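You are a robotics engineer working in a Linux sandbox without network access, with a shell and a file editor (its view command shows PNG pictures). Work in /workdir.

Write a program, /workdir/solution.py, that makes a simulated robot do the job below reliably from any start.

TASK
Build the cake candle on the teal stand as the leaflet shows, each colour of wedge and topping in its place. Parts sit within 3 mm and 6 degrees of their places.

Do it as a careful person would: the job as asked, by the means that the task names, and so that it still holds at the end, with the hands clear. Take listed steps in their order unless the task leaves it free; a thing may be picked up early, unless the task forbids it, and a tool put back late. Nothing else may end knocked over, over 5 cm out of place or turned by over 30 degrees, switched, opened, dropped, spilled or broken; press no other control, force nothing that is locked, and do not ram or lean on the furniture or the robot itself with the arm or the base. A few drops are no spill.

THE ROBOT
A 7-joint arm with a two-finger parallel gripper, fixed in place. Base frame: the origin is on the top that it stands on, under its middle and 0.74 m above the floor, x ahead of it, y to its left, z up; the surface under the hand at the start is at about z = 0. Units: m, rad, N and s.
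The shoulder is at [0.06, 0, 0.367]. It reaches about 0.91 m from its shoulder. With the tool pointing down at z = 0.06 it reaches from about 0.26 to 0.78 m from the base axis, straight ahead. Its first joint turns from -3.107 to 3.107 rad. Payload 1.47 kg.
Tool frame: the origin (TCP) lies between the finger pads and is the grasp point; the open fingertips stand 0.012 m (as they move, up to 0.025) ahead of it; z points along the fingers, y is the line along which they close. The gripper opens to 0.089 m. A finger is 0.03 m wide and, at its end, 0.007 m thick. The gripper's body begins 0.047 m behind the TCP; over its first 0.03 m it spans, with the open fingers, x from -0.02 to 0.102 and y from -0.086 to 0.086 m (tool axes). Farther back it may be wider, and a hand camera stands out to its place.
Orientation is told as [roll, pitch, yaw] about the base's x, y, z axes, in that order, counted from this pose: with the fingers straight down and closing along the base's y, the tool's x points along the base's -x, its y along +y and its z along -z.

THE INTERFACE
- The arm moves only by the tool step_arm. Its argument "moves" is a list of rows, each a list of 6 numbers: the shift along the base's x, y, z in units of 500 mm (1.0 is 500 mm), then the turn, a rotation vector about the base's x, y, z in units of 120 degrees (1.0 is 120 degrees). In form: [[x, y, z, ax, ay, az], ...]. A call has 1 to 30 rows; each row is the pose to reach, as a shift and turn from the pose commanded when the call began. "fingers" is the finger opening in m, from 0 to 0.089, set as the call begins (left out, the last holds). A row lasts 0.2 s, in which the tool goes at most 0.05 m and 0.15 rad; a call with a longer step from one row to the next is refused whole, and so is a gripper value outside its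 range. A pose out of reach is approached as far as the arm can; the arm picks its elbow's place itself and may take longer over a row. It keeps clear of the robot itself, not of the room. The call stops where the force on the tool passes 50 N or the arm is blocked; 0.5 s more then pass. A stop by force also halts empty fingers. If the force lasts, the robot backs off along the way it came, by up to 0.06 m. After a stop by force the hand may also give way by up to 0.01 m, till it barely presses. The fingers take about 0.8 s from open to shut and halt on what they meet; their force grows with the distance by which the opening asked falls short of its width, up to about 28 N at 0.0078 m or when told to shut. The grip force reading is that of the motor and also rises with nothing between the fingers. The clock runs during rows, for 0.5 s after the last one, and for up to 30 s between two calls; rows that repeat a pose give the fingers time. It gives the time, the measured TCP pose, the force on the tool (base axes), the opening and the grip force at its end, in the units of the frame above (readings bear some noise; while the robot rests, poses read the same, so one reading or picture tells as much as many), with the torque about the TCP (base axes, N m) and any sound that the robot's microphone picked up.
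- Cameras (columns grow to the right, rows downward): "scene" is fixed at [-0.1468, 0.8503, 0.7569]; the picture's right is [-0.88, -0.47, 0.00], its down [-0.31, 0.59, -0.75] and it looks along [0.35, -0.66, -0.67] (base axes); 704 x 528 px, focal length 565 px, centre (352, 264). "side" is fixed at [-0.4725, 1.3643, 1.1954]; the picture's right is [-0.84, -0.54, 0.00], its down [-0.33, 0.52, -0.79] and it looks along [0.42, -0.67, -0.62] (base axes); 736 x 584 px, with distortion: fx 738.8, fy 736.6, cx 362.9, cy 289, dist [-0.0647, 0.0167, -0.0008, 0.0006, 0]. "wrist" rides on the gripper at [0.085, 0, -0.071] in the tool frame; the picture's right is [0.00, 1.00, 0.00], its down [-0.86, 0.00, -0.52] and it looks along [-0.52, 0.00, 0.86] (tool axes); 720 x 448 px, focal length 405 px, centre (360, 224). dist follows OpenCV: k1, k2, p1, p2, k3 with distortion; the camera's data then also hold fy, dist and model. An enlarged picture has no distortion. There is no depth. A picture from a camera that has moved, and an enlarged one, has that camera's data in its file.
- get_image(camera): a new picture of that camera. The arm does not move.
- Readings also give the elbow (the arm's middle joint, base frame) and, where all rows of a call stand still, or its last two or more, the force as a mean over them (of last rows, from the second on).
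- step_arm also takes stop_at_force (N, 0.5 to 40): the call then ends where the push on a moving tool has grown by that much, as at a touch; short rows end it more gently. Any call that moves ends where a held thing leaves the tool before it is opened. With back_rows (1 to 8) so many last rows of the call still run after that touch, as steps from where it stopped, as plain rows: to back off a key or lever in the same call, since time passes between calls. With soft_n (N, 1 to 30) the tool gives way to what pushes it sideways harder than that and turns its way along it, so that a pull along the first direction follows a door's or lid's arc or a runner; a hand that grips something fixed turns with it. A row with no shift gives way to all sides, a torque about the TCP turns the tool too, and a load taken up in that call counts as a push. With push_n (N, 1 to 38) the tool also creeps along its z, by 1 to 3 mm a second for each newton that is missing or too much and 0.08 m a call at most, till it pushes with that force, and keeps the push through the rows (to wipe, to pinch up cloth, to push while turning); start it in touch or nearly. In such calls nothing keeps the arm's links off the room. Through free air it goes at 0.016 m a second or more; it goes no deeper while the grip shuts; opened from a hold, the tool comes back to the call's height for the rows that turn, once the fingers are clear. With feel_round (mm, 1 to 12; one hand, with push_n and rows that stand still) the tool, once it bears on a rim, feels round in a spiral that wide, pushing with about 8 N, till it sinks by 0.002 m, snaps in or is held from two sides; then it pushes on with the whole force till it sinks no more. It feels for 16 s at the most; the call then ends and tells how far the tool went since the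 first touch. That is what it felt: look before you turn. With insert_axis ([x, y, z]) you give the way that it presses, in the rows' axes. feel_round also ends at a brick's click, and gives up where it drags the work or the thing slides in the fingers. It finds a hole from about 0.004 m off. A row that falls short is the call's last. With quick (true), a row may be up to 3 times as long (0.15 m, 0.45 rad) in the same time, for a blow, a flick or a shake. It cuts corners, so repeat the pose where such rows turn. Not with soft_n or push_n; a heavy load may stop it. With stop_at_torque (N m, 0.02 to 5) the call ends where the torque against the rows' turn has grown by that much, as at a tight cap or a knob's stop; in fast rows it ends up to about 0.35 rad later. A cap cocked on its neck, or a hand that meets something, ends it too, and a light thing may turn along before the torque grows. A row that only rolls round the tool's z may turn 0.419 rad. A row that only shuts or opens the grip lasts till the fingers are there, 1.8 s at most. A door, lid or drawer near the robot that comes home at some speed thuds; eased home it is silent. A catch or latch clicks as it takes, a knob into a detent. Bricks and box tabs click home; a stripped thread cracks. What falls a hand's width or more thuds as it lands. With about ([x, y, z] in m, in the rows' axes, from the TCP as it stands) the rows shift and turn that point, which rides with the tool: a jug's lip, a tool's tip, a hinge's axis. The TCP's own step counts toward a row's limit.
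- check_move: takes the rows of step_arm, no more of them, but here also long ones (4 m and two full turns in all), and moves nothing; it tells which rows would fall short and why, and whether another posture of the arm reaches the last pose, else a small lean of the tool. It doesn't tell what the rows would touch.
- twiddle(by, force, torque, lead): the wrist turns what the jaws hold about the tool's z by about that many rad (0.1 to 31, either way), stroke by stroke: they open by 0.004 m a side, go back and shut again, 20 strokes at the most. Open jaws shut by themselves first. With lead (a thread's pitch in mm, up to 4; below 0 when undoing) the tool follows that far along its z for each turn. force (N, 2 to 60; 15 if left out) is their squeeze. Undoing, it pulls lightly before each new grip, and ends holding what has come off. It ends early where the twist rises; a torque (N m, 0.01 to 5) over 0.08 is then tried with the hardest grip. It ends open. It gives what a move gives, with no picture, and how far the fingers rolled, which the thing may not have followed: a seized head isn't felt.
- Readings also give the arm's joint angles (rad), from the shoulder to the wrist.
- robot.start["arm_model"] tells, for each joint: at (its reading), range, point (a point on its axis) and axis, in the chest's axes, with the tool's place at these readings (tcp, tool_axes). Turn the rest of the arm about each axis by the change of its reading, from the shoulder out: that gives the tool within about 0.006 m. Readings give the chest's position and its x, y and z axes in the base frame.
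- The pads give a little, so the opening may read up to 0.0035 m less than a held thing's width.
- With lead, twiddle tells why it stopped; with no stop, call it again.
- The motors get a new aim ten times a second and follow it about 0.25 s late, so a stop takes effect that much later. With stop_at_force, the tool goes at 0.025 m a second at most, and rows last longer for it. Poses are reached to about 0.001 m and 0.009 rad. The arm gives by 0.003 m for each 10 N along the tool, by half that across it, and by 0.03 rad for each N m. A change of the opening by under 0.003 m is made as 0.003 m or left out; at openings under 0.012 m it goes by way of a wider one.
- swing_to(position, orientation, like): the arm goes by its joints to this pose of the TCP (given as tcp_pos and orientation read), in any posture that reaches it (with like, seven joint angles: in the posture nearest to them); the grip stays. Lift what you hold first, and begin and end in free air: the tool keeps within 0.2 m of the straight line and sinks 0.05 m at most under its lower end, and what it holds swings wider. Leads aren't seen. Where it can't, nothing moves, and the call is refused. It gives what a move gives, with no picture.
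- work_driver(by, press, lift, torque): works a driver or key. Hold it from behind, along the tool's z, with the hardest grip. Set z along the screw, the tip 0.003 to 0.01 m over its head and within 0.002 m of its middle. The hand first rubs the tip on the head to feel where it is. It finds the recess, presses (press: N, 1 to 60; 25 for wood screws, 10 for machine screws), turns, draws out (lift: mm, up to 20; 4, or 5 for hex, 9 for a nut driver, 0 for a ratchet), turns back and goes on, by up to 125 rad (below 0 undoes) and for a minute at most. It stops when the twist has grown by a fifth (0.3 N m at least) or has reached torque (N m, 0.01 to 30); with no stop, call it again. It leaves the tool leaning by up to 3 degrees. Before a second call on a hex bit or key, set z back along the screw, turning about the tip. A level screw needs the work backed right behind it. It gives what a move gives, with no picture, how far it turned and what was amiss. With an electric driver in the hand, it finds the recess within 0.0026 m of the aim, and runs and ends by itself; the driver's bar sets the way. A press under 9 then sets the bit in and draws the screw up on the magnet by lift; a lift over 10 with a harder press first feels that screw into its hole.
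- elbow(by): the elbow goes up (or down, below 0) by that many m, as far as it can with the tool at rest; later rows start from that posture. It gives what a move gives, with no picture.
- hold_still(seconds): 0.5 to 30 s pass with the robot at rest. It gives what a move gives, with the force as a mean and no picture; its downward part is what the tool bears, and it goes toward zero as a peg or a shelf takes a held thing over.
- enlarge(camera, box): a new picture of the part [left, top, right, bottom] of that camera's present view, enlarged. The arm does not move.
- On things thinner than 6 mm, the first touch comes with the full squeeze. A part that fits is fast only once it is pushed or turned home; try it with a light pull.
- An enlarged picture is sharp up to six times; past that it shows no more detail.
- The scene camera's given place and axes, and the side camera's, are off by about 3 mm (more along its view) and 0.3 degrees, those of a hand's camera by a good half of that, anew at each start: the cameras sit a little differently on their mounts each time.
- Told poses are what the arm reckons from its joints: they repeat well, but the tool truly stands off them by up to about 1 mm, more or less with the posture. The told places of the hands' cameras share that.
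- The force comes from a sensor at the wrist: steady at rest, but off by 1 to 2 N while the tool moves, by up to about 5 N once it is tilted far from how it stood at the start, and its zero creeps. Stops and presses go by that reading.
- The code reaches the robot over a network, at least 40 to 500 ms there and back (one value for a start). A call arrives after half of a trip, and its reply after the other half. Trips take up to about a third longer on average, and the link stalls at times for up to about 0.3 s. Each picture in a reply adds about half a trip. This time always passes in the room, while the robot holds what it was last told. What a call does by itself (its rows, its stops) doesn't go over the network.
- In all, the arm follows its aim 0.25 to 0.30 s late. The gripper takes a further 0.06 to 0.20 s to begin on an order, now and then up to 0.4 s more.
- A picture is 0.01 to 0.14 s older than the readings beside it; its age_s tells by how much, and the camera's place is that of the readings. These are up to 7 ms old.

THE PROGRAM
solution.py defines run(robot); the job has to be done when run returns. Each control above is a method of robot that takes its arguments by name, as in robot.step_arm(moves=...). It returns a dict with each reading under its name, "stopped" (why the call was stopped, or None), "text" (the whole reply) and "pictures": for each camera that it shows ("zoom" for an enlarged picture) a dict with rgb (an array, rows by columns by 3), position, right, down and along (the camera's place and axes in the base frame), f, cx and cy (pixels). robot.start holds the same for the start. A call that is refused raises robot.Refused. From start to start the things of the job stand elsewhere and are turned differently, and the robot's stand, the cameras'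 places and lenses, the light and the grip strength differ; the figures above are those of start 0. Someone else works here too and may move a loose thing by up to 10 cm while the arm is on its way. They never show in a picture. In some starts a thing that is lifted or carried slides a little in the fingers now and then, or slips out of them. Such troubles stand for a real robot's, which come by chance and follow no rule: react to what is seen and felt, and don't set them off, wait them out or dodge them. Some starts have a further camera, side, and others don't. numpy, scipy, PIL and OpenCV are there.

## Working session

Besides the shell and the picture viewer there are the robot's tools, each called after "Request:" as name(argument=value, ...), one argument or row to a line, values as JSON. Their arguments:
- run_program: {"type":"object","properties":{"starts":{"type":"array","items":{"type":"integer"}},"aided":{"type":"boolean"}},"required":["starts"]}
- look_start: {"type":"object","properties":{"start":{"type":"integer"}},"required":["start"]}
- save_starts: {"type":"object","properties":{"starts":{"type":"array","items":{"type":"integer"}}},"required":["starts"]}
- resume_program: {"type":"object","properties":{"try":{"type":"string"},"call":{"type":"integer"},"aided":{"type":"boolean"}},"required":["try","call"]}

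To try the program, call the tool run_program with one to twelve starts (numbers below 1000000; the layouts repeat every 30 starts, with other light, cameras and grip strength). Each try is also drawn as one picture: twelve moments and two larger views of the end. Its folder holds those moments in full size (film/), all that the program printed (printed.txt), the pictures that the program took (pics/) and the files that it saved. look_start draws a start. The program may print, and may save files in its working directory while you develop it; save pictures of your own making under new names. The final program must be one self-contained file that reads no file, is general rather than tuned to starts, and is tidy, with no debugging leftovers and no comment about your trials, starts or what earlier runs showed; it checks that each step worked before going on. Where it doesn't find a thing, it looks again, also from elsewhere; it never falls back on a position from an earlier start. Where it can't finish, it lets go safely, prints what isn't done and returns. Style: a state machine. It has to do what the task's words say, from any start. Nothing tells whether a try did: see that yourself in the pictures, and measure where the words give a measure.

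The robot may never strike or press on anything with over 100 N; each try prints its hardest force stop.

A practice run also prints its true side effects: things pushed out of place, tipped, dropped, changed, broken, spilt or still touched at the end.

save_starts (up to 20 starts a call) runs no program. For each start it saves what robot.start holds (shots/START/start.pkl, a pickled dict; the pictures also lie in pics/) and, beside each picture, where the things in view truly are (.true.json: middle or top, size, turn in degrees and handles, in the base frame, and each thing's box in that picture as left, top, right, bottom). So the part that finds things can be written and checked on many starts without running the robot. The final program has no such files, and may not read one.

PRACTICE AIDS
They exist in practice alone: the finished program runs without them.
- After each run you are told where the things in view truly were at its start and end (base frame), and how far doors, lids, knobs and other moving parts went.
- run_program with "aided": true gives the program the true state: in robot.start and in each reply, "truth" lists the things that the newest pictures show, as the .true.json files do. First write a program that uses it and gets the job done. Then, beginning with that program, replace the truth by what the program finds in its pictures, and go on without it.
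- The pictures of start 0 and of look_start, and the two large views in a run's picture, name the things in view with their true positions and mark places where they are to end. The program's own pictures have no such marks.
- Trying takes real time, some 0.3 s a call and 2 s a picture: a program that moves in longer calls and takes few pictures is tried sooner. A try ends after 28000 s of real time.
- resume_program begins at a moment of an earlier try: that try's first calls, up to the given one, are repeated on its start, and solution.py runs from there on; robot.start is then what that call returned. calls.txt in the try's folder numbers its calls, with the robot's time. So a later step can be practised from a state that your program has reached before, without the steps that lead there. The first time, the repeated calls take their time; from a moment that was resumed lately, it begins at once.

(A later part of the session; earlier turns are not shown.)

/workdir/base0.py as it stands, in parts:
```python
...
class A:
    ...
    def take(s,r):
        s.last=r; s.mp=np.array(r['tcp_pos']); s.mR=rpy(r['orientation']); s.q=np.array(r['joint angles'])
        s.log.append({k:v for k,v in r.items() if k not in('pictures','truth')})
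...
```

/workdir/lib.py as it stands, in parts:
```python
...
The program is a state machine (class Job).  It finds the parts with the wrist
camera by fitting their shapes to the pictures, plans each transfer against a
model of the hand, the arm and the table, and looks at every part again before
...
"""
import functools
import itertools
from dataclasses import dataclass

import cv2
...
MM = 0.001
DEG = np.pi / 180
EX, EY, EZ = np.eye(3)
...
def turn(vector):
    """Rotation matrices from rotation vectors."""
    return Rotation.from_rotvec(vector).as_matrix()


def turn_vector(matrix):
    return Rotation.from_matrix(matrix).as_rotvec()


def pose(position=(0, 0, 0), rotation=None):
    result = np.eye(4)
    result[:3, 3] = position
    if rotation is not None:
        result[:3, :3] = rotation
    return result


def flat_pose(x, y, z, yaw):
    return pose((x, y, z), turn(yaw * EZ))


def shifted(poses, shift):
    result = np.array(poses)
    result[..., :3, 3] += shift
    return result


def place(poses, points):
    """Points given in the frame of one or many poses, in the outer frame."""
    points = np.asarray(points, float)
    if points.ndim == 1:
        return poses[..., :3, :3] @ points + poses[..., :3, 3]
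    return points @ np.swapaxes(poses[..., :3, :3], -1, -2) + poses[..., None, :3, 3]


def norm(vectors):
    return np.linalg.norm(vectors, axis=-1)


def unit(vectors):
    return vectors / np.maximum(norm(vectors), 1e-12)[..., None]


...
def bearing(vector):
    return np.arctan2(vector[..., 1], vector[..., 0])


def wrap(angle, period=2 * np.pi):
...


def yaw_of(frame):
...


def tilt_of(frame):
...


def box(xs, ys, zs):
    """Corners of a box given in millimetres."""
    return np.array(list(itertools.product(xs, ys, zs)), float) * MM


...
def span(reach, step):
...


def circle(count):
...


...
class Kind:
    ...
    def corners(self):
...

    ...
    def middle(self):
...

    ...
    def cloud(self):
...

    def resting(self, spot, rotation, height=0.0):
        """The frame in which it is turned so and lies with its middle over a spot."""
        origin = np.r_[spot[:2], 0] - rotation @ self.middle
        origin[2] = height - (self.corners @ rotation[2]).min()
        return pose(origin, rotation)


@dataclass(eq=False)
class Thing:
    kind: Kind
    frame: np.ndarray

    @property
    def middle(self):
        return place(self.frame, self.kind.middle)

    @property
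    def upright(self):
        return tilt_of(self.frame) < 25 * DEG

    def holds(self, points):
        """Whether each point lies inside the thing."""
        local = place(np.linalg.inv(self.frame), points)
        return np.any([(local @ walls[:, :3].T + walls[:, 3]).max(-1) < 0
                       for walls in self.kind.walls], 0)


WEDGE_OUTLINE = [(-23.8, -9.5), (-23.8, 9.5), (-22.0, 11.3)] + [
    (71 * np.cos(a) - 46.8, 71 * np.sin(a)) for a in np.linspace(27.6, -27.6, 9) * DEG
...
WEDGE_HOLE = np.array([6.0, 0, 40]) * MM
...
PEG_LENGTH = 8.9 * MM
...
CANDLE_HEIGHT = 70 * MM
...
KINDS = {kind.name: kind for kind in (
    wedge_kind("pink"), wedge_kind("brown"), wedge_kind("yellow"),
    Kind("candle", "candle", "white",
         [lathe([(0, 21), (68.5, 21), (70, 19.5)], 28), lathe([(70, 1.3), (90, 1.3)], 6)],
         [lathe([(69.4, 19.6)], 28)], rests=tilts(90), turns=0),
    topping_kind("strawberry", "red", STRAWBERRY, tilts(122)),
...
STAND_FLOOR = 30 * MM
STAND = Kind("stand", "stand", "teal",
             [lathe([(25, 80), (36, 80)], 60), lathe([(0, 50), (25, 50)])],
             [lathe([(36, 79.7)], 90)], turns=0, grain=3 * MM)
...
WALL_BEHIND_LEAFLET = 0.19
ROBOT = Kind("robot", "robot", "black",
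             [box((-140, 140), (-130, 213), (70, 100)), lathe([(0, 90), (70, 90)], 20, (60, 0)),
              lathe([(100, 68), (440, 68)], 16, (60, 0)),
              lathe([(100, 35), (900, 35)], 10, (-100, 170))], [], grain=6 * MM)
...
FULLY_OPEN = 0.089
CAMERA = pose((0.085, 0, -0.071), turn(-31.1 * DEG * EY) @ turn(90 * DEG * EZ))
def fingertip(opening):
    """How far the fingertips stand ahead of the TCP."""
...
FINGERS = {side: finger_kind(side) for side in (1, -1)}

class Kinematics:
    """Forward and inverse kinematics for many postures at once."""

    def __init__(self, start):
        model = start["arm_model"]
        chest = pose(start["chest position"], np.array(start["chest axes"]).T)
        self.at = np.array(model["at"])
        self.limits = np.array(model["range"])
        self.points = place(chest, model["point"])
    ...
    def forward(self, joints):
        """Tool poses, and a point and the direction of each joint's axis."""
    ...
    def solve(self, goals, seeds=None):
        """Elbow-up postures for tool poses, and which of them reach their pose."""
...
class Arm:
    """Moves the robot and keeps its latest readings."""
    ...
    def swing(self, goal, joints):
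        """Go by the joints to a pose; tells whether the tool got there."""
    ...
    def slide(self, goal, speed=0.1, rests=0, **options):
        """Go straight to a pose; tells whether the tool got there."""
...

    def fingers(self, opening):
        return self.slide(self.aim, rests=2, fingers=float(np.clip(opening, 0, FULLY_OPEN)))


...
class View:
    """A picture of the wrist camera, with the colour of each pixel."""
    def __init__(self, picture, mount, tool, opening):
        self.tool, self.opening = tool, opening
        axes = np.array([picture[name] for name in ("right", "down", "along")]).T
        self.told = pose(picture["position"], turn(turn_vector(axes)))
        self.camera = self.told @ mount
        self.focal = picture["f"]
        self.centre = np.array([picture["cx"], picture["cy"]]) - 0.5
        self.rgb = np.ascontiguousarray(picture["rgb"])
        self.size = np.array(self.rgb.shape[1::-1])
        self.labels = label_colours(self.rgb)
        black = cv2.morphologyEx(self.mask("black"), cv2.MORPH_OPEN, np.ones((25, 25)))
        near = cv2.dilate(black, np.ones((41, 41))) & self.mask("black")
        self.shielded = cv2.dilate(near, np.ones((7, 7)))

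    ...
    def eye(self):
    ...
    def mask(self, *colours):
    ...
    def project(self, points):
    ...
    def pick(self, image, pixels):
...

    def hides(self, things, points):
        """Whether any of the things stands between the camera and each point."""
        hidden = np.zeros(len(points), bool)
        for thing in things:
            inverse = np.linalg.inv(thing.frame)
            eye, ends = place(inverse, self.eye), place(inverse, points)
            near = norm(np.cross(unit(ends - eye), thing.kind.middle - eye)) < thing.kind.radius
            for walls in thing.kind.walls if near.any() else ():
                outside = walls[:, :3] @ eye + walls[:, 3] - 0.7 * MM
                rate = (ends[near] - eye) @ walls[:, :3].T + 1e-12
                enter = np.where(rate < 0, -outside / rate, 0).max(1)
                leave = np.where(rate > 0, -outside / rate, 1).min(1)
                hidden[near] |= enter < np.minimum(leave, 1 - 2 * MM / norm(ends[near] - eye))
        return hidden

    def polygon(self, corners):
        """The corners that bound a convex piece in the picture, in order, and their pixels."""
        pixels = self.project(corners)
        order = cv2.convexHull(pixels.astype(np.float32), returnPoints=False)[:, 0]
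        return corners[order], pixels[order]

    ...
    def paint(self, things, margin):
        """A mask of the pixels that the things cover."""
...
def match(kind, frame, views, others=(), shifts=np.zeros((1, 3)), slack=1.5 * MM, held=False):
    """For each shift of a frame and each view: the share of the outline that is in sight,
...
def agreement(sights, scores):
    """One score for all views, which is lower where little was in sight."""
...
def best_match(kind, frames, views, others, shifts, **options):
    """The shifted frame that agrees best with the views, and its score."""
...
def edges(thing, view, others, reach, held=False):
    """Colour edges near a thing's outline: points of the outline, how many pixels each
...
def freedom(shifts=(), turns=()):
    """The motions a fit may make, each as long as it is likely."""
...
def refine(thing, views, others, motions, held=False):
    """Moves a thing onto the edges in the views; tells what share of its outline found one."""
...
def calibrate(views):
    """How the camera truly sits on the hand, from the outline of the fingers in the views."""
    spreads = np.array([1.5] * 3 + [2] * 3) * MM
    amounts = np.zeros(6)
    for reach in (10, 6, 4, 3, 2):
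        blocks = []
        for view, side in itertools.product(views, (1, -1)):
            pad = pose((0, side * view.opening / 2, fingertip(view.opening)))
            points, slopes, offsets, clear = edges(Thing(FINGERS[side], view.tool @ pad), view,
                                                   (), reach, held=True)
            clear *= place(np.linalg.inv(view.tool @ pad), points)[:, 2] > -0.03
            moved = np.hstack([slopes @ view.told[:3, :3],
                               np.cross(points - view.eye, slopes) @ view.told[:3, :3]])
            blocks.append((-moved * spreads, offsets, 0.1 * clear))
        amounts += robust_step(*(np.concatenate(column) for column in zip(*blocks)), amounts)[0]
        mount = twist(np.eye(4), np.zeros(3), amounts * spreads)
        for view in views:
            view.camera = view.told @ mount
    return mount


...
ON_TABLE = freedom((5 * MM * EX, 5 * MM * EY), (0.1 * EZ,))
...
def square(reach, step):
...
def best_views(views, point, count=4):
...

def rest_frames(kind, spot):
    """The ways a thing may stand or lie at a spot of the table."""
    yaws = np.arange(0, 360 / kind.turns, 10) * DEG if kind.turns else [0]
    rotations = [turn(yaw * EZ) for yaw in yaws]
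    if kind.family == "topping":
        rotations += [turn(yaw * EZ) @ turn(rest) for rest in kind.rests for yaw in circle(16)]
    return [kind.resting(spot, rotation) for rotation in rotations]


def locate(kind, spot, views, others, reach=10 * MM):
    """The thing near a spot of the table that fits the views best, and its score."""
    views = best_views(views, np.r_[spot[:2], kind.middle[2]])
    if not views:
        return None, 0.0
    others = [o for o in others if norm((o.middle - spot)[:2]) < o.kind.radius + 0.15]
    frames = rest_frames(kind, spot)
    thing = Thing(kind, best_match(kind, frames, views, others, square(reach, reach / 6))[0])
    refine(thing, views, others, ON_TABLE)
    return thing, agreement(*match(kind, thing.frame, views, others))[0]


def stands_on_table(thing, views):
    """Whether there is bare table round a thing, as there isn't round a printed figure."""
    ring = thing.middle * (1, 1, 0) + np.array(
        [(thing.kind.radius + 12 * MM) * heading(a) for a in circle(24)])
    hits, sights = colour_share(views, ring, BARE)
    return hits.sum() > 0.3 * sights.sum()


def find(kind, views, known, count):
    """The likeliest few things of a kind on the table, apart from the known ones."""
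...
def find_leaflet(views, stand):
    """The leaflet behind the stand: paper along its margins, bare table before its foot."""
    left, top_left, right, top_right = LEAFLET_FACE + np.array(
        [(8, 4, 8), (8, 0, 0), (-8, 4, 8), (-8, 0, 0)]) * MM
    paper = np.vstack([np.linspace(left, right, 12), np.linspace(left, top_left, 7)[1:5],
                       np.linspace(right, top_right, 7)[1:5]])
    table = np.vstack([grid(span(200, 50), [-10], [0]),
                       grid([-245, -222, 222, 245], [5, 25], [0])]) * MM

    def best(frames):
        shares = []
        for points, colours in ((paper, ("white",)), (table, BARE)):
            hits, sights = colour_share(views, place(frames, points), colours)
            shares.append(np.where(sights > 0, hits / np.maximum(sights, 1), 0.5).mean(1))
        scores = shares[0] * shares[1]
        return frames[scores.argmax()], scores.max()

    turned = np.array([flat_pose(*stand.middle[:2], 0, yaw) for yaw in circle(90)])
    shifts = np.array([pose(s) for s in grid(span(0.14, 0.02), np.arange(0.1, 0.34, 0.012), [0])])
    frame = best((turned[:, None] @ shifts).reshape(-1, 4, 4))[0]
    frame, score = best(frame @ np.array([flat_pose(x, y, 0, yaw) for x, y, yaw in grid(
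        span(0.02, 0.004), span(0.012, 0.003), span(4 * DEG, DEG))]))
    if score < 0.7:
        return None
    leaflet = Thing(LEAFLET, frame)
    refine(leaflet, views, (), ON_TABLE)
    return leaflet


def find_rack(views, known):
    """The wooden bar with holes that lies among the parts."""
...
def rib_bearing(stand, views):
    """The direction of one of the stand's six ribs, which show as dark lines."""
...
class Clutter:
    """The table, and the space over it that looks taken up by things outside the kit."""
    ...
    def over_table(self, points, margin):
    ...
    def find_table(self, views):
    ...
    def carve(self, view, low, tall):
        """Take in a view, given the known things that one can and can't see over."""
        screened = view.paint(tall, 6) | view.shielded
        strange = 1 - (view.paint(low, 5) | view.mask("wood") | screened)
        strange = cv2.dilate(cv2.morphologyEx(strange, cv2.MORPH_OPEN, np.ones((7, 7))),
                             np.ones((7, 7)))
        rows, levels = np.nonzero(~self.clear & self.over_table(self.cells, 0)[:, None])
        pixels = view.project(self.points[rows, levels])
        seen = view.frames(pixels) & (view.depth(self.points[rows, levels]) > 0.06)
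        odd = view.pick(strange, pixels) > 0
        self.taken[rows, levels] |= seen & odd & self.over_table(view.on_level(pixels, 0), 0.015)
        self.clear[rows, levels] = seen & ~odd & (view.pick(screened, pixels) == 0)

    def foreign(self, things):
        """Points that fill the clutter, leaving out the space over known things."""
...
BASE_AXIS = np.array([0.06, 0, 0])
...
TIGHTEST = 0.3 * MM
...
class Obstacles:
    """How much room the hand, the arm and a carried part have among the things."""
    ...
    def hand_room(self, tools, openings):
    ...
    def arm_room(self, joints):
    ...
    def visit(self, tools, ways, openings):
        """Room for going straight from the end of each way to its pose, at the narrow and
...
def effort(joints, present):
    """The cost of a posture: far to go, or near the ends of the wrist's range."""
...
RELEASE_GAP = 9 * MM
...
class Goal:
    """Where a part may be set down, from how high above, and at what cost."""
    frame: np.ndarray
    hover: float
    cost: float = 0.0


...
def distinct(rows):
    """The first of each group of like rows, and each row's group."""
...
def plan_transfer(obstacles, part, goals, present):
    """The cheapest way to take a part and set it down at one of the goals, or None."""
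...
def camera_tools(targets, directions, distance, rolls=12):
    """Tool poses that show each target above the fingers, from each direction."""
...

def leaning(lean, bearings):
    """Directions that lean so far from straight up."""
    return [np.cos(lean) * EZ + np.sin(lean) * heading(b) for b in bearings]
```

```bash
cd /workdir && python3 - <<'EOF'
p='src/m1_shapes.py'; s=open(p).read()
s=s.replace('''import functools
import itertools
from dataclasses import dataclass
''','''import enum
import functools
import itertools
from dataclasses import dataclass, field
''')
s=s.replace('''def box(xs, ys, zs):''','''def angle_between(first, second):
    """How far two frames are turned from each other."""
    return norm(turn_vector(first[:3, :3].T @ second[:3, :3]))


def swivel(start, end):
    """The smallest rotation that takes one direction to another."""
    axis = np.cross(start, end)
    return turn(unit(axis) * np.arctan2(norm(axis), start @ end))


def box(xs, ys, zs):''')
s=s.replace('''        return pose(origin, rotation)


@dataclass(eq=False)
class Thing:''','''        return pose(origin, rotation)

    def twin(self, frame, like):
        """Of the frames in which it looks as it does in one, the nearest to another."""
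        rest = frame[:3, :3].T @ like[:3, :3]
        spin = np.arctan2(rest[1, 0] - rest[0, 1], rest[0, 0] + rest[1, 1])
        if self.turns:
            spin -= wrap(spin, 2 * np.pi / self.turns)
        return frame @ flat_pose(0, 0, 0, spin)


@dataclass(eq=False)
class Thing:''')
s=s.replace('''    def holds(self, points):''','''    @property
    def level(self):
        return place(self.frame, self.kind.corners)[:, 2].min()

    def holds(self, points):''')
s=s.replace('''WEDGE_OUTLINE = [''','''def screened(eye, things, points):
    """Whether any of the things stands between an eye and each point."""
    hidden = np.zeros(len(points), bool)
    for thing in things:
        inverse = np.linalg.inv(thing.frame)
        start, ends = place(inverse, eye), place(inverse, points)
        near = norm(np.cross(unit(ends - start), thing.kind.middle - start)) < thing.kind.radius
        for walls in thing.kind.walls if near.any() else ():
            outside = walls[:, :3] @ start + walls[:, 3] - 0.7 * MM
            rate = (ends[near] - start) @ walls[:, :3].T + 1e-12
            enter = np.where(rate < 0, -outside / rate, 0).max(1)
            leave = np.where(rate > 0, -outside / rate, 1).min(1)
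            hidden[near] |= enter < np.minimum(leave, 1 - 2 * MM / norm(ends[near] - start))
    return hidden


WEDGE_RADIUS = 46.8 * MM
WEDGE_OUTLINE = [''',1)
open(p,'w').write(s)

p='src/m2_arm.py'; s=open(p).read()
s=s.replace('''class Kinematics:''','''def fingers_at(tool, opening):
    return [Thing(kind, tool @ pose((0, side * opening / 2, fingertip(opening))))
            for side, kind in FINGERS.items()]


class Kinematics:''')
open(p,'w').write(s)

p='src/m3_view.py'; s=open(p).read()
a=s.index('    def hides(self'); b=s.index('    def polygon(self')
s=s[:a]+'''    def hides(self, things, points):
        return screened(self.eye, things, points)

'''+s[b:]
s=s.replace("self.tool, self.opening = tool, opening","self.tool, self.fingers = tool, fingers_at(tool, opening)")
a=s.index('        for view, side in itertools.product(views, (1, -1)):'); b=s.index('            moved = np.hstack([slopes @ view.told')
s=s[:a]+'''        for view, finger in ((view, finger) for view in views for finger in view.fingers):
            points, slopes, offsets, clear = edges(finger, view, (), reach, held=True)
            clear *= place(np.linalg.inv(finger.frame), points)[:, 2] > -0.03
'''+s[b:]
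open(p,'w').write(s)

p='src/m4_find.py'; s=open(p).read()
s=s.replace("screened = view.paint(tall, 6) | view.shielded","blind = view.paint(tall, 6) | view.shielded").replace('view.mask("wood") | screened)','view.mask("wood") | blind)').replace("view.pick(screened, pixels)","view.pick(blind, pixels)")
s=s.replace('''def rest_frames(kind, spot):
    """The ways a thing may stand or lie at a spot of the table."""''','''def rest_frames(kind, spot, level):
    """The ways a thing may stand or lie at a spot."""''')
s=s.replace("[kind.resting(spot, rotation) for rotation in rotations]","[kind.resting(spot, rotation, level) for rotation in rotations]")
a=s.index('def locate('); b=s.index('def stands_on_table')
s=s[:a]+'''def beside(things, spot):
    return [t for t in things if norm((t.middle - spot)[:2]) < t.kind.radius + 0.15]


def locate(kind, spot, views, others, reach, level=0.0, guesses=()):
    """The thing near a spot that fits the views best, and its score."""
    views = best_views(views, np.r_[spot[:2], level + kind.middle[2]])
    if not views:
        return None, 0.0
    others = beside(others, spot)
    frames = [*guesses, *rest_frames(kind, spot, level)]
    thing = Thing(kind, best_match(kind, frames, views, others, square(reach, reach / 6))[0])
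    refine(thing, views, others, ON_TABLE)
    return thing, agreement(*match(kind, thing.frame, views, others))[0]


'''+s[b:]
s=s.replace("    refine(leaflet, views, (), ON_TABLE)\n","    for _ in range(3):\n        refine(leaflet, views, (), ON_TABLE)\n")
open(p,'w').write(s)

p='src/m5_plan.py'; s=open(p).read()
s=s.replace('''    """Where a part may be set down, from how high above, and at what cost."""
    frame: np.ndarray
    hover: float
    cost: float = 0.0
''','''    """Where a part may be let go, from how high above, at what cost, and how far it then drops."""
    frame: np.ndarray
    hover: float
    cost: float = 0.0
    drop: float = 0.0
''')
s=s.replace('''def leaning(lean''','''def coverage(tools, points, things):
    """For each tool pose and point: how well its camera shows the point, from 0 to 1."""
    cameras = tools @ CAMERA
    right, down, depth = np.moveaxis(place(np.linalg.inv(cameras), points), -1, 0)
    firsts, groups = distinct(cameras[:, :3, 3])
    hidden = np.array([screened(eye, things, points) for eye in cameras[firsts, :3, 3]])
    inside = (np.abs(right) < 0.8 * depth) & (down > -0.5 * depth) & (down < 0.35 * depth)
    return (inside & ~hidden[groups]) / (1 + (np.hypot(depth, right) / 0.7) ** 6)


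def leaning(lean''')
open(p,'w').write(s)
EOF
cat > src/m6_scene.py <<'EOF'


# ---------------------------------------------------------------- what is where

HOVERS = {"wedge": 60 * MM, "candle": 60 * MM, "topping": 45 * MM, "flower": 45 * MM}
SETTLED = freedom((1.5 * MM * EX, 1.5 * MM * EY), (0.03 * EZ,))


@dataclass(eq=False)
class Part(Thing):
    """A part of the kit, with the views that show it where it is now."""
    views: list = field(default_factory=list)
    tries: int = 0

    def remember(self, view):
        self.views = best_views(list({*self.views, view}), self.middle)


@dataclass(eq=False)
class Slot:
    """A place in the cake: on the stand, or on the part in the slot that carries it."""
    step: int
    kind: Kind
    frame: np.ndarray
    carrier: "Slot" = None
    part: Part = None
    tries: int = 0


def leaflet_slots():
    """The cake as the leaflet shows it, with the stand's -y towards the reader."""
    slots = []
    sectors = 2 * [("pink", "strawberry"), ("brown", "cream swirl"), ("yellow", "blueberry")]
    for k, (colour, topping) in enumerate(sectors):
        frame = flat_pose(0, 0, STAND_FLOOR, (60 * k - 90) * DEG) @ pose(WEDGE_RADIUS * EX)
        wedge = Slot(2 + k // 3, KINDS[colour + " wedge"], frame)
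        slots += [wedge, Slot(5, KINDS[topping], pose(WEDGE_HOLE - PEG_LENGTH * EZ), wedge)]
    candle = Slot(4, KINDS["candle"], pose(STAND_FLOOR * EZ))
    return slots + [candle, Slot(6, KINDS["flower"], pose(CANDLE_HEIGHT * EZ), candle)]


class Scene:
    """What the robot believes to be where."""

    def __init__(self):
        self.robot = Thing(ROBOT, np.eye(4))
        self.stand = self.leaflet = self.rack = None
        self.parts = []
        self.slots = leaflet_slots()
        self.clutter = Clutter()
        cells = square(0.88, 0.04) + BASE_AXIS + 10 * MM * EZ
        self.cells = cells[(norm(cells - BASE_AXIS) < 0.9) & (cells[:, 0] > -0.1)]
        self.sightings = np.zeros(len(self.cells))

    def fixtures(self):
        return [t for t in (self.robot, self.leaflet, self.stand, self.rack) if t]

    def things(self, without=None):
        return [t for t in self.fixtures() + self.parts if t is not without]

    def seated(self):
        return [slot.part for slot in self.slots if slot.part]

    def loose(self, kind=None):
        return [p for p in self.parts if p not in self.seated() and kind in (None, p.kind)]

    def lacking(self, kind):
        return kind.count - sum(part.kind is kind for part in self.parts)

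    def seat(self, slot):
        """Where the part of a slot belongs."""
        return (slot.carrier.part if slot.carrier else self.stand).frame @ slot.frame

    def misfit(self, slot, part):
        """How far a part is shifted and turned from a slot."""
        seat = part.kind.twin(self.seat(slot), part.frame)
        return norm(part.middle - place(seat, part.kind.middle)), angle_between(seat, part.frame)

    # -- taking in pictures

    def note_coverage(self, view):
        self.sightings += coverage(view.tool[None], self.cells, self.fixtures())[0]

    def carve(self, views):
        tall = [t for t in (self.robot, self.leaflet) if t]
        for view in views:
            self.clutter.carve(view, [t for t in self.things() if t not in tall], tall)

    def find_fixtures(self, views):
        if not self.stand:
            self.stand = next(iter(find(STAND, views, [self.robot], 1)), None)
        if self.stand:
            self.leaflet = find_leaflet(views, self.stand) or self.leaflet

    def discover(self, views):
        """Look in views for the parts whose places aren't known."""
        for kind in KINDS.values():
            if self.lacking(kind):
                for thing in find(kind, views, self.things(), self.lacking(kind)):
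                    self.parts.append(Part(kind, thing.frame, best_views(views, thing.middle)))
                    D("found", self.parts[-1])  #D

    def presence(self, thing, view):
        """True or False where a view tells whether a thing is still in its place, else None."""
        if view.depth(thing.middle) > 0.6 or not view.frames(view.project(thing.middle), -60):
            return None
        sights, scores = match(thing.kind, thing.frame, [view],
                               beside(self.things(thing), thing.middle), square(3 * MM, 1.5 * MM))
        best = np.argmax(sights * scores)
        if sights[best, 0] > 0.3 and scores[best, 0] > 0.55:
            return True
        return False if sights.min() > 0.6 and scores.max() < 0.3 else None

    def observe(self, view, held=None):
        """Keep up with loose parts that have been moved, and with the clutter."""
        for part in self.loose():
            there = part is held or self.presence(part, view)
            if there is False:
                D("gone", part)  #D
                self.forget(part)
            elif there is None:
                self.follow(part, view)
            elif part is not held:
                part.remember(view)
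        self.discover([view])
        self.carve([view])
        self.note_coverage(view)

    def follow(self, part, view):
        """Move a part that is out of sight to where a stray one like it shows close by."""
        if self.lacking(part.kind) or view.depth(part.middle) > 0.4:
            return
        for thing in find(part.kind, [view], self.things(), 1):
            if norm(thing.middle - part.middle) < 0.11:
                D("moved", part, thing)  #D
                part.frame, part.views = thing.frame, [view]

    def forget(self, part):
        """Give up a part's place; the table round it is then worth seeing again."""
        self.parts.remove(part)
        self.sightings *= 1 - np.exp(-(norm(self.cells - part.middle) / 0.25) ** 4)

    def relocate(self, part, view):
        """Fit a loose part anew with a close view; tells whether it is still there."""
        def fit(views):
            return locate(part.kind, part.middle, views, self.things(part), 6 * MM,
                          max(part.level, 0), [part.frame])

        thing, score = fit([view])
        D("relocate", part, round(score, 2), thing)  #D
        if score < 0.5:
            self.forget(part)
            return False
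        if norm(thing.middle - part.middle) > 5 * MM:
            part.views = []
        part.remember(view)
        if part.kind.family == "topping":
            thing = fit(part.views)[0]
        part.frame = part.kind.twin(thing.frame, part.frame)
        return True

    def move_stand(self, frame):
        """Move the stand and all that is on it."""
        motion = frame @ np.linalg.inv(self.stand.frame)
        for thing in [self.stand] + self.seated():
            thing.frame = motion @ thing.frame

    def fit_stand(self, views):
        """Fit the stand's rim as it shows from where the hand is now."""
        stand = Thing(STAND, self.stand.frame)
        quality = refine(stand, views, beside(self.things(self.stand), stand.middle),
                         freedom((1.5 * MM * EX, 1.5 * MM * EY, 0.4 * MM * EZ)))
        D("stand", round(quality, 2), (stand.middle - self.stand.middle) / MM)  #D
        self.move_stand(stand.frame)

    def refind_stand(self, view):
        """Find the stand and its turn near its last place; tells whether it is there."""
        frame, score = best_match(STAND, [self.stand.frame], [view], (), square(0.12, 3 * MM),
                                  slack=2.5 * MM)
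        D("refind", round(score, 2), (frame - self.stand.frame)[:3, 3] / MM)  #D
        if score < 0.4:
            return False
        self.move_stand(frame)
        self.fit_stand([view])
        wedges = [slot.part for slot in self.slots if slot.part and slot.kind.family == "wedge"]
        if wedges:
            frames = [self.stand.frame @ flat_pose(0, 0, 0, a) for a in span(80 * DEG, DEG)]
            local = [np.linalg.inv(self.stand.frame) @ wedge.frame for wedge in wedges]
            scores = np.array([sum(agreement(*match(wedge.kind, frame @ seat, [view]))[0]
                                   for wedge, seat in zip(wedges, local)) for frame in frames])
            self.move_stand(frames[int(np.median(np.flatnonzero(scores > scores.max() - 0.05)))])
        else:
            facing = yaw_of(self.leaflet.frame)
            yaw = facing + wrap(rib_bearing(self.stand, [view]) - facing, 60 * DEG)
            self.stand.frame = flat_pose(*self.stand.frame[:3, 3], yaw)
        return True

    def fit_seated(self, part, views):
        quality = refine(part, views, beside(self.things(part), part.middle), SETTLED)
        D("seated", round(quality, 2), part)  #D

    # -- where a part can go

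    def slot_goals(self, slot):
        drops = (0, 2.5 * MM) if slot.kind.family == "topping" else (0,)
        return [Goal(self.seat(slot) @ flat_pose(0, 0, drop, spin), HOVERS[slot.kind.family],
                     drop / (1.2 * MM), drop)
                for spin in circle(slot.kind.turns or 24) for drop in drops]

    def free_spots(self, part, count=6):
        """Spots of bare table with much room round them, within easy reach."""
        cells = self.clutter.cells[self.clutter.wooden]
        cells = cells[self.clutter.over_table(cells, 0.08)]
        others = self.things(part)
        filled = np.vstack([place(t.frame, t.kind.cloud[::4]) for t in others]
                           + [self.clutter.foreign(others)])
        room = KDTree(filled[:, :2]).query(cells[:, :2])[0]
        behind = (cells - self.leaflet.frame[:3, 3]) @ self.leaflet.frame[:3, 1]
        merit = (np.minimum(room, 0.12) - 0.05 * norm(cells - self.stand.middle)
                 - 0.5 * np.maximum(np.abs(norm(cells - BASE_AXIS) - 0.47) - 0.1, 0))
        merit[(room < part.kind.radius + 15 * MM) | (behind > 0)] = -np.inf
        spots = []
        while len(spots) < count and np.isfinite(merit).any():
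            spots.append((cells[merit.argmax()], 30 * (0.12 - merit.max())))
            merit[norm(cells - spots[-1][0]) < 0.07] = -np.inf
        return spots

    def table_goals(self, part, rotation, cost=0.0, drop=0.0):
        """Goals on free table for a part that is turned so, with any yaw."""
        return [Goal(part.kind.resting(spot, turn(yaw * EZ) @ rotation, drop),
                     HOVERS[part.kind.family], cost + crowded, drop)
                for spot, crowded in self.free_spots(part) for yaw in circle(12)]

    def staging_goals(self, part):
        """Goals short of the cake, from which a part is easier to take there."""
        return self.table_goals(part, part.frame[:3, :3])
EOF
cat > src/m7_job.py <<'EOF'


# ---------------------------------------------------------------- the state machine

class State(enum.Enum):
    SURVEY = enum.auto()     # find the stand, the leaflet and the parts
    ALIGN = enum.auto()      # measure where the stand is and how it is turned
    CHOOSE = enum.auto()     # pick the next part and plan its transfer
    SEARCH = enum.auto()     # look for a part that is missing
    APPROACH = enum.auto()   # go over the part and look at it again
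    GRIP = enum.auto()       # take it and lift it
    CARRY = enum.auto()      # bring it over its goal, measure both
    SET_DOWN = enum.auto()   # lower it till it touches
    RELEASE = enum.auto()    # let go and rise
    CHECK = enum.auto()      # see where it has ended
    RETIRE = enum.auto()     # take the hand away and report
    DONE = enum.auto()


TRIES_PER_SLOT = 9
MOST_SEARCHES = 24
LOOKING_HEIGHT = 0.38
TOUCH = 4.0


class Job:
    """Each state is the method of its name, which returns the next state."""

    def __init__(self, robot):
        self.robot = robot
        self.arm = Arm(robot)
        self.kinematics = Kinematics(robot.start)
        self.scene = Scene()
        self.mount = np.eye(4)
        self.shunned = []       # tool poses that the arm failed to reach
        self.searches = 0
        self.slot = None        # the slot that the present transfer fills, if it fills one
        self.part = None
        self.transfer = None
        self.held = None        # the part's frame in the tool's, while it is held
        self.landings = 0

    def run(self):
        state = State.SURVEY
        while state is not State.DONE:
            D("--", state.name)  #D
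            state = getattr(self, state.name.lower())()

    # -- moving and looking

    def obstacles(self, without=None):
        scene = self.scene
        return Obstacles(self.kinematics, scene.things(without),
                         scene.clutter.foreign(scene.things()), scene.leaflet, self.shunned)

    def travel(self, goal):
        """Go round the obstacles to a tool pose; tells whether the tool got there."""
        joints, good = self.kinematics.solve(goal[None])
        carrying = self.held is not None
        load = place(self.held, self.part.kind.cloud[::6]) if carrying else None
        route = good[0] and self.obstacles(self.part if carrying else None).route(
            self.arm.joints, joints[0], self.arm.opening, load)
        if not route:
            D("no route", good)  #D
            return False
        stops = [*self.kinematics.forward(np.array(route))[0][:-1], goal]
        return all(self.arm.swing(stop, posture) for stop, posture in zip(stops, route))

    def look(self):
        picture = self.robot.get_image(camera="wrist")["pictures"]["wrist"]
        return View(picture, self.mount, self.arm.tool, self.arm.opening)

    def look_from(self, tools, costs):
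        """A view from the cheapest of the tool poses that the arm can get to, or None."""
        obstacles = self.obstacles()
        joints, good = self.kinematics.solve(tools)
        room = np.minimum(obstacles.hand_room(tools, self.arm.opening), obstacles.arm_room(joints))
        usable = np.flatnonzero(good & (room > 12 * MM) & np.isfinite(costs))
        for k in usable[np.argsort((costs + effort(joints, self.arm.joints))[usable])][:8]:
            if self.travel(tools[k]):
                return self.look()
        return None

    def look_over(self, centre, directions, distance):
        """A view of as much as may be of the table that has been seen least round a centre."""
        scene = self.scene
        wanted = np.exp(-(norm(scene.cells - centre) / 0.5) ** 2) * 0.25 ** scene.sightings
        if scene.leaflet:
            ahead = place(np.linalg.inv(scene.leaflet.frame), scene.cells)[:, 1]
            wanted *= ahead < WALL_BEHIND_LEAFLET
        wanted *= ~screened(centre + 5 * EZ, scene.fixtures(), scene.cells) + 0.0
        targets = np.unique(np.round(scene.cells[np.argsort(-wanted)[:300]] / 0.12), axis=0) * 0.12
        tools = camera_tools(targets, directions, distance, 8)
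        gains = coverage(tools, scene.cells, scene.fixtures()) @ wanted
        return self.look_from(tools, 6 - 6 * gains / max(gains.max(), 1e-9))

    def look_at(self, thing, distance, lean, apart=()):
        """A view of a thing from about so far aslant, unlike the given views."""
        directions = [EZ] + [d for slant in (15, 30, 45) for d in leaning(slant * DEG, circle(12))]
        tools = camera_tools([thing.middle], directions, distance)
        rays = unit((tools @ CAMERA)[:, :3, 3] - thing.middle)
        costs = ((np.arccos(np.minimum(rays[:, 2], 1)) - lean) / (20 * DEG)) ** 2
        for view in apart:
            costs += 3 * np.maximum(rays @ unit(view.eye - thing.middle), 0) ** 3
        shown = coverage(tools, place(thing.frame, thing.kind.corners[::3]),
                         [t for t in self.scene.things(thing) if t not in self.scene.seated()])
        return self.look_from(tools, costs + 6 * (1 - shown.mean(1)))

    def holding(self):
        return abs(self.arm.opening - self.transfer.width) < 4.5 * MM

    def hover(self):
        """The tool's pose over the part that it is to take."""
        return shifted(self.part.frame @ self.transfer.grasp, self.transfer.way)

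    # -- the states

    def survey(self):
        scene, arm = self.scene, self.arm
        arm.slide(shifted(arm.aim, max(LOOKING_HEIGHT - arm.aim[2, 3], 0) * EZ))
        start, views, gauges = arm.aim[:3, 3] * (1, 1, 0), [], []
        while len(views) < (6 if scene.leaflet else 14):
            view = self.look_over(scene.stand.middle if scene.stand else start,
                                  [EZ] + leaning(20 * DEG, circle(6)), 0.52)
            if not view:
                break
            views.append(view)
            if not gauges:
                for opening in (0.048, 0.02):
                    arm.fingers(opening)
                    gauges.append(self.look())
                arm.fingers(FULLY_OPEN)
            self.mount = calibrate(views + gauges)
            scene.note_coverage(view)
            scene.find_fixtures(views)
            D("survey", view.eye, scene.stand, scene.leaflet)  #D
        if not scene.leaflet:
            print("The stand and the leaflet were not found.")
            return State.RETIRE
        scene.rack = find_rack(views, scene.things())
        scene.discover(views)
        scene.clutter.find_table(views)
        scene.carve(views)
        return State.ALIGN

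    def align(self):
        views = []
        for distance in (0.3, 0.42, 0.5):
            view = self.look_at(self.scene.stand, distance, 0, views)
            if view and self.scene.refind_stand(view):
                self.scene.observe(view)
                return State.CHOOSE
            views += [view] if view else []
        print("The stand is not to be seen any more.")
        return State.RETIRE

    def choose(self):
        scene = self.scene
        unfilled = [slot for slot in scene.slots if not slot.part]
        if not unfilled:
            return State.RETIRE
        step = min(slot.step for slot in unfilled)
        slots = [s for s in unfilled if s.step == step and s.tries < TRIES_PER_SLOT]
        pairs = [(slot, part) for slot in slots for part in scene.loose(slot.kind)]
        if not pairs:
            return State.SEARCH if slots else State.RETIRE
        pairs.sort(key=lambda pair: (pair[0].tries + pair[1].tries, not pair[1].upright,
                                     -max(abs(norm(pair[1].middle - BASE_AXIS) - 0.5), 0.2)))
        slot, self.part = pairs[0]
        slot.tries += 1
        self.part.tries += 1
        obstacles = self.obstacles(self.part)
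        self.slot = slot
        self.transfer = plan_transfer(obstacles, self.part, scene.slot_goals(slot),
                                      self.arm.joints)
        if not self.transfer or self.transfer.cost > 11:
            self.slot = None
            self.transfer = plan_transfer(obstacles, self.part, scene.staging_goals(self.part),
                                          self.arm.joints)
        D("plan", self.part, self.slot and scene.slots.index(slot), self.transfer)  #D
        return State.APPROACH if self.transfer else State.CHOOSE

    def search(self):
        scene = self.scene
        self.searches += 1
        if self.searches > MOST_SEARCHES:
            return State.RETIRE
        slant = (20, 40)[self.searches % 2] * DEG
        view = self.look_over(scene.stand.middle, [EZ] + leaning(slant, circle(6)), 0.4)
        if view:
            scene.clutter.find_table([view])
            scene.observe(view)
        return State.CHOOSE

    def approach(self):
        scene, part, transfer = self.scene, self.part, self.transfer
        self.arm.fingers(transfer.opening)
        if not self.travel(self.hover()):
            self.shunned.append(part.frame @ transfer.grasp)
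            return State.CHOOSE
        view = self.look()
        there = scene.relocate(part, view)
        scene.observe(view)
        if not there or part not in scene.parts:
            return State.CHOOSE
        near = (norm((self.hover() - self.arm.aim)[:3, 3]) < 10 * MM
                and angle_between(self.hover(), self.arm.aim) < 12 * DEG)
        room = self.obstacles(part).visit(
            (part.frame @ transfer.grasp)[None], transfer.way[None],
            np.array([[transfer.width], [transfer.opening]]))[0][0]
        D("near", near, "room", room / MM)  #D
        return State.GRIP if near and room > TIGHTEST else State.CHOOSE

    def grip(self):
        arm, part, transfer = self.arm, self.part, self.transfer
        tool = part.frame @ transfer.grasp
        arm.slide(self.hover())
        if arm.lower(tool, transfer.way, TOUCH + 1) > 2 * MM:
            self.shunned.append(tool)
            arm.slide(shifted(arm.aim, transfer.way))
            return State.CHOOSE
        arm.fingers(0)
        D("grip", arm.opening / MM, transfer.width / MM, (arm.tool - tool)[:3, 3] / MM)  #D
        if not self.holding():
            arm.fingers(max(transfer.opening, arm.opening + RELEASE_GAP))
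            arm.slide(shifted(arm.aim, transfer.way))
            part.views = []
            return State.CHOOSE
        self.held = np.linalg.inv(arm.tool) @ part.frame
        self.held[1, 3] = np.linalg.inv(transfer.grasp)[1, 3]
        self.landings = 0
        arm.slide(shifted(arm.aim, transfer.way))
        return State.CARRY

    def lose_part(self):
        """The part has left the fingers."""
        print("The", self.part.kind.name, "slipped out of the fingers.")
        self.part.frame = shifted(self.arm.tool, -self.arm.tool[2, 3] * EZ) @ self.held
        self.scene.forget(self.part)
        self.held = None
        return State.SEARCH

    def landing(self):
        """The tool's pose that puts the held part at its goal."""
        goal = self.transfer.goal
        frame = shifted(self.scene.seat(self.slot), goal.drop * EZ) if self.slot else goal.frame
        return self.part.kind.twin(frame, goal.frame) @ np.linalg.inv(self.held)

    def measure_held(self, view):
        """Fit the part between the fingers, where it may have slid."""
        part, tool = self.part, view.tool
        x, y, z = tool[:3, :3].T
        part.frame = tool @ self.held
        score = agreement(*match(part.kind, part.frame, [view], view.fingers, held=True))[0]
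        quality = refine(part, [view], view.fingers, freedom(
            (0.7 * MM * x, 0.3 * MM * y, 0.5 * MM * z), (0.01 * y, 0.01 * z)), held=True)
        held = np.linalg.inv(tool) @ part.frame
        D("held", round(score, 2), round(quality, 2), part, (held - self.held)[:3, 3] / MM, turn_vector(held[:3, :3] @ self.held[:3, :3].T) / DEG)  #D
        self.held = held

    def carry(self):
        scene, slot = self.scene, self.slot
        above = shifted(self.landing(), self.transfer.goal.hover * EZ)
        arrived = self.holding() and self.travel(above)
        if not self.holding():
            return self.lose_part()
        if not arrived:
            self.shunned.append(self.landing())
            print("No way to the goal.")
            return State.RETIRE
        view = self.look()
        self.measure_held(view)
        scene.observe(view, self.part)
        if slot:
            scene.fit_stand([view])
            if slot.carrier:
                scene.fit_seated(slot.carrier.part, [view])
        return State.SET_DOWN

    def set_down(self):
        arm, goal = self.arm, self.transfer.goal
        landing = self.landing()
        arm.slide(shifted(landing, goal.hover * EZ))
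        short = arm.lower(landing, goal.hover * EZ, TOUCH, 0 if goal.drop else 1.5 * MM)
        D("short", short / MM, (arm.tool - landing)[:3, 3] / MM, arm.force, arm.stopped)  #D
        if not self.holding():
            return self.lose_part()
        self.landings += 1
        if short > 3 * MM and self.landings < 3:
            arm.slide(shifted(landing, goal.hover * EZ), 0.05)
            return State.CARRY
        return State.RELEASE

    def release(self):
        arm, part, goal = self.arm, self.part, self.transfer.goal
        part.frame = shifted(self.landing() @ self.held, -goal.drop * EZ)
        part.views = []
        self.held = None
        arm.fingers(self.transfer.width + RELEASE_GAP)
        arm.slide(shifted(arm.aim, goal.hover * EZ), 0.06)
        return State.CHECK

    def check(self):
        scene, slot, part = self.scene, self.slot, self.part
        view = self.look()
        if not slot:
            scene.relocate(part, view)
        else:
            slot.part = part
            scene.fit_stand([view])
            part.frame = part.kind.twin(part.frame, scene.seat(slot))
            scene.fit_seated(part, [view])
            shift, angle = scene.misfit(slot, part)
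            D("misfit", shift / MM, angle / DEG, scene.presence(part, view))  #D
        scene.observe(view)
        return State.CHOOSE

    def retire(self):
        arm = self.arm
        if self.scene.stand:
            self.look_at(self.scene.stand, 0.35, 0)
        for slot in self.scene.slots:
            if not slot.part:
                print(f"Not done: a {slot.kind.name} of step {slot.step} is not in its place.")
        return State.DONE


def run(robot):
    Job(robot).run()
EOF
python3 - <<'EOF'
p='/workdir/src/m2_arm.py'; s=open(p).read()
s=s.replace('''    def fingers(self, opening):''','''    def lower(self, goal, way, touch, beyond=0.0):
        """Come slowly down a way to a pose, or a little beyond, till the tool meets something;
        tells how far short of the pose it ended."""
        back = unit(way)
        halt = shifted(goal, 12 * MM * back)
        if self.slide(halt, 0.02, stop_at_force=touch):
            offset = halt @ np.linalg.inv(self.tool)
            self.slide(offset @ shifted(goal, -beyond * back), 0.006, stop_at_force=touch)
        return (self.tool - goal)[:3, 3] @ back

    def fingers(self, opening):''')
open(p,'w').write(s)
EOF
cat > src/dev_wrap.py <<'EOF'


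# ================= dev only
import pickle as _pk, time as _time, traceback as _tb
_TRUE={'pink wax cake wedge':'pink wedge','brown wax cake wedge':'brown wedge','yellow wax cake wedge':'yellow wedge','wax strawberry':'strawberry','wax blueberry':'blueberry','wax cream swirl':'cream swirl','cream centre candle':'candle','purple wax flower':'flower','topping rack':'rack','leaflet':'leaflet'}
_T={'truth':[],'out':None,'n':0,'pic':0,'t0':_time.process_time()}
def _name(t): return 'stand' if 'stand' in t['name'] else _TRUE.get(t['name'])
def _fmt(x):
    if isinstance(x,Thing):
        c=place(x.frame,(x.kind.corners.min(0)+x.kind.corners.max(0))/2)
        s='<%s %s t%.0f y%.0f'%(x.kind.name,np.round(c*1000).astype(int).tolist(),tilt_of(x.frame)/DEG,(yaw_of(x.frame) if x.upright else bearing(x.frame[:3,2]))/DEG)
        T=[t for t in _T['truth'] if _name(t)==x.kind.name]
        if T:
            t=min(T,key=lambda t:norm(t['centre']-c)); s+=' ERR %s t%.0f'%(np.round((c-t['centre'])*1000,1).tolist(),t['tilt'])
            if x.kind.turns or x.kind.family in('stand','leaflet'): s+=' dy%.1f'%(wrap(yaw_of(x.frame)-t['yaw']*DEG,2*np.pi/(x.kind.turns or 1))/DEG)
        return s+'>'
    if isinstance(x,Transfer):
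        G=x.goal.frame@x.grasp
        return '<cost%.1f w%.0f op%.0f way%.0f place%.0f goal %s t%.0f drop%.1f>'%(x.cost,x.width*1e3,x.opening*1e3,np.arccos(x.way[2]/norm(x.way))/DEG,180-tilt_of(G)/DEG,np.round(x.goal.frame[:3,3]*1e3).astype(int).tolist(),tilt_of(x.goal.frame)/DEG,x.goal.drop*1e3)
    if isinstance(x,np.ndarray): return str(np.round(x,2 if x.dtype!=bool else 0).tolist()) if x.dtype!=bool else str(x.tolist())
    if isinstance(x,(float,np.floating)): return '%.2f'%x
    return str(x)
def D(*a):
    if _T['out']: _T['out'].write('%4d p%-3d %5.0fs '%(_T['n'],_T['pic'],_time.process_time()-_T['t0'])+' '.join(map(_fmt,a))+'\n'); _T['out'].flush()
class _Rec:
    def __init__(s,r):
        s._r=r; s.Refused=r.Refused; s.start={k:v for k,v in r.start.items() if k!='truth'}; s.log=[('start',{},s._slim(r.start))]
    def _slim(s,r):
        r=dict(r)
        if r.get('pictures'): r['pictures']={k:{a:(cv2.imencode('.png',b)[1] if a=='rgb' else b) for a,b in p.items()} for k,p in r['pictures'].items()}
        return r
    def __getattr__(s,name):
        def call(**kw):
            _T['n']+=1
            try: r=getattr(s._r,name)(**kw)
            except s.Refused as e: s.log.append((name,kw,str(e))); D('REFUSED',name,e); raise
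            s.log.append((name,kw,s._slim(r)))
            if r.get('pictures'): _T['pic']+=1; _T['truth']=r.get('truth') or []
            if r.get('stopped') and not(kw.get('stop_at_force')): D('STOPPED',name,r['stopped'])
            return {k:v for k,v in r.items() if k!='truth'}
        return call
_run=run
def run(robot):
    _T['out']=open('trace.txt','w'); rec=_Rec(robot)
    try: _run(rec)
    except Exception: D(_tb.format_exc()); print(_tb.format_exc()[-600:])
    finally:
        try:
            for cam in ('scene','wrist'): rec.get_image(camera=cam)
        except Exception: pass
        _pk.dump(rec.log,open('log.pkl','wb'))
EOF
cat > build.sh <<'EOF'
#!/bin/bash
# build.sh: lib.py + dev solution.py ; build.sh final: clean solution.py
cd /workdir; cat src/m[0-9]*.py src/dev_wrap.py > lib.py
if [ "$1" = final ]; then cat src/m[0-9]*.py | grep -v '#D$' > solution.py; else cp lib.py solution.py; fi
python3 -m py_compile solution.py
EOF
./build.sh; python3 -m pyflakes solution.py 2>&1 | head
```

```text
python3.13: No module named pyflakes
```

Request:
run_program(
  starts=[60,62],
  aided=true,
)

```text
start 60: the program ran to its end; ended at 744 s after 381 calls; force stops 0; side effects: none; picture: runs/009_start60/film.png
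truly, at the start (base frame, m): pink wax cake wedge middle [0.205, 0.555, 0.024], turned -121.0 degrees; wax strawberry middle [0.353, -0.01, 0.018], turned 162.0 degrees; brown wax cake wedge middle [0.356, 0.331, 0.024], turned -162.0 degrees; wax cream swirl middle [0.327, 0.406, 0.017], turned -137.0 degrees; yellow wax cake wedge middle [0.241, 0.337, 0.024], turned 123.0 degrees; wax blueberry middle [0.401, 0.255, 0.013], turned 154.0 degrees; pink wax cake wedge middle [0.558, -0.169, 0.024], turned -116.0 degrees; wax strawberry middle [0.435, 0.364, 0.018], turned 62.0 degrees; brown wax cake wedge middle [0.118, 0.262, 0.024], turned 116.0 degrees; wax cream swirl middle [0.236, -0.132, 0.017], turned -75.0 degrees; yellow wax cake wedge middle [0.33, -0.187, 0.024], turned -56.0 degrees; wax blueberry middle [0.267, 0.048, 0.013], turned -40.0 degrees; cream centre candle middle [0.34, 0.501, 0.045], turned 116.0 degrees; purple wax flower middle [0.187, -0.038, 0.007], turned -158.0 degrees; leaflet middle [0.574, 0.18, 0.133], turned -90.0 degrees; teal cake stand middle [0.27, 0.18, 0.018], turned -90.0 degrees
truly, at the end (base frame, m): pink wax cake wedge middle [0.223, 0.181, 0.054], turned 179.0 degrees; wax strawberry middle [0.218, 0.181, 0.079], turned 101.0 degrees; brown wax cake wedge middle [0.246, 0.139, 0.054], turned -120.0 degrees; wax cream swirl middle [0.291, 0.22, 0.082], turned -149.0 degrees; yellow wax cake wedge middle [0.295, 0.14, 0.054], turned -60.0 degrees; wax blueberry middle [0.243, 0.225, 0.074], turned 94.0 degrees; pink wax cake wedge middle [0.318, 0.181, 0.054], turned 1.0 degrees; wax strawberry middle [0.323, 0.18, 0.079], turned -157.0 degrees; brown wax cake wedge middle [0.295, 0.22, 0.054], turned 59.0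 degrees; wax cream swirl middle [0.242, 0.134, 0.078], turned 17.0 degrees; yellow wax cake wedge middle [0.246, 0.22, 0.054], turned 121.0 degrees; wax blueberry middle [0.297, 0.134, 0.074], turned 95.0 degrees; cream centre candle middle [0.27, 0.18, 0.075], turned -139.0 degrees; purple wax flower middle [0.269, 0.18, 0.105], turned -30.0 degrees; teal cake stand middle [0.27, 0.18, 0.018], turned -90.0 degrees; topping rack middle [0.41, -0.02, 0.009], turned -90.0 degrees

start 62: the program ran to its end; ended at 610 s after 324 calls; force stops 3, the hardest at 67 N; side effects: none; picture: runs/009_start62/film.png
truly, at the start (base frame, m): pink wax cake wedge middle [0.182, 0.626, 0.024], turned 19.0 degrees; wax strawberry middle [0.509, 0.217, 0.018], turned -3.0 degrees; brown wax cake wedge middle [0.133, 0.282, 0.024], turned -17.0 degrees; wax cream swirl middle [0.433, 0.626, 0.017], turned -73.0 degrees; yellow wax cake wedge middle [0.207, 0.762, 0.024], turned 54.0 degrees; wax blueberry middle [0.412, 0.476, 0.013], turned -140.0 degrees; pink wax cake wedge middle [0.33, 0.264, 0.024], turned 161.0 degrees; wax strawberry middle [0.372, 0.045, 0.018], turned 159.0 degrees; brown wax cake wedge middle [0.281, 0.66, 0.024], turned -11.0 degrees; wax cream swirl middle [0.215, 0.156, 0.017], turned 58.0 degrees; yellow wax cake wedge middle [0.139, 0.454, 0.024], turned 176.0 degrees; wax blueberry middle [0.235, 0.353, 0.013], turned 140.0 degrees; cream centre candle middle [0.353, 0.627, 0.045], turned 8.0 degrees; purple wax flower middle [0.539, 0.161, 0.007], turned -64.0 degrees; teal cake stand middle [0.27, 0.48, 0.018], turned -90.0 degrees; topping rack middle [0.41, 0.28, 0.009], turned -90.0 degrees
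truly, at the end (base frame, m): pink wax cake wedge middle [0.222, 0.48, 0.054], turned -180.0 degrees; wax strawberry middle [0.216, 0.48, 0.079], turned -48.0 degrees; brown wax cake wedge middle [0.248, 0.439, 0.054], turned -120.0 degrees; wax cream swirl middle [0.244, 0.434, 0.078], turned -43.0 degrees; yellow wax cake wedge middle [0.293, 0.44, 0.054], turned -60.0 degrees; wax blueberry middle [0.296, 0.435, 0.074], turned 176.0 degrees; pink wax cake wedge middle [0.316, 0.479, 0.054], turned 0.0 degrees; wax strawberry middle [0.321, 0.479, 0.079], turned -85.0 degrees; brown wax cake wedge middle [0.294, 0.521, 0.054], turned 60.0 degrees; wax cream swirl middle [0.272, 0.408, 0.012], turned -60.0 degrees; yellow wax cake wedge middle [0.246, 0.521, 0.054], turned 120.0 degrees; wax blueberry middle [0.243, 0.527, 0.074], turned 33.0 degrees; cream centre candle middle [0.269, 0.481, 0.075], turned 23.0 degrees; purple wax flower middle [0.539, 0.161, 0.007], turned -64.0 degrees; teal cake stand middle [0.27, 0.48, 0.018], turned -90.0 degrees; leaflet middle [0.579, 0.505, 0.133], turned -90.0 degrees
The cream swirl slipped out of the fingers.
Not done: a cream swirl of step 5 is not in its place.
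Not done: a flower of step 6 is not in its place.
```

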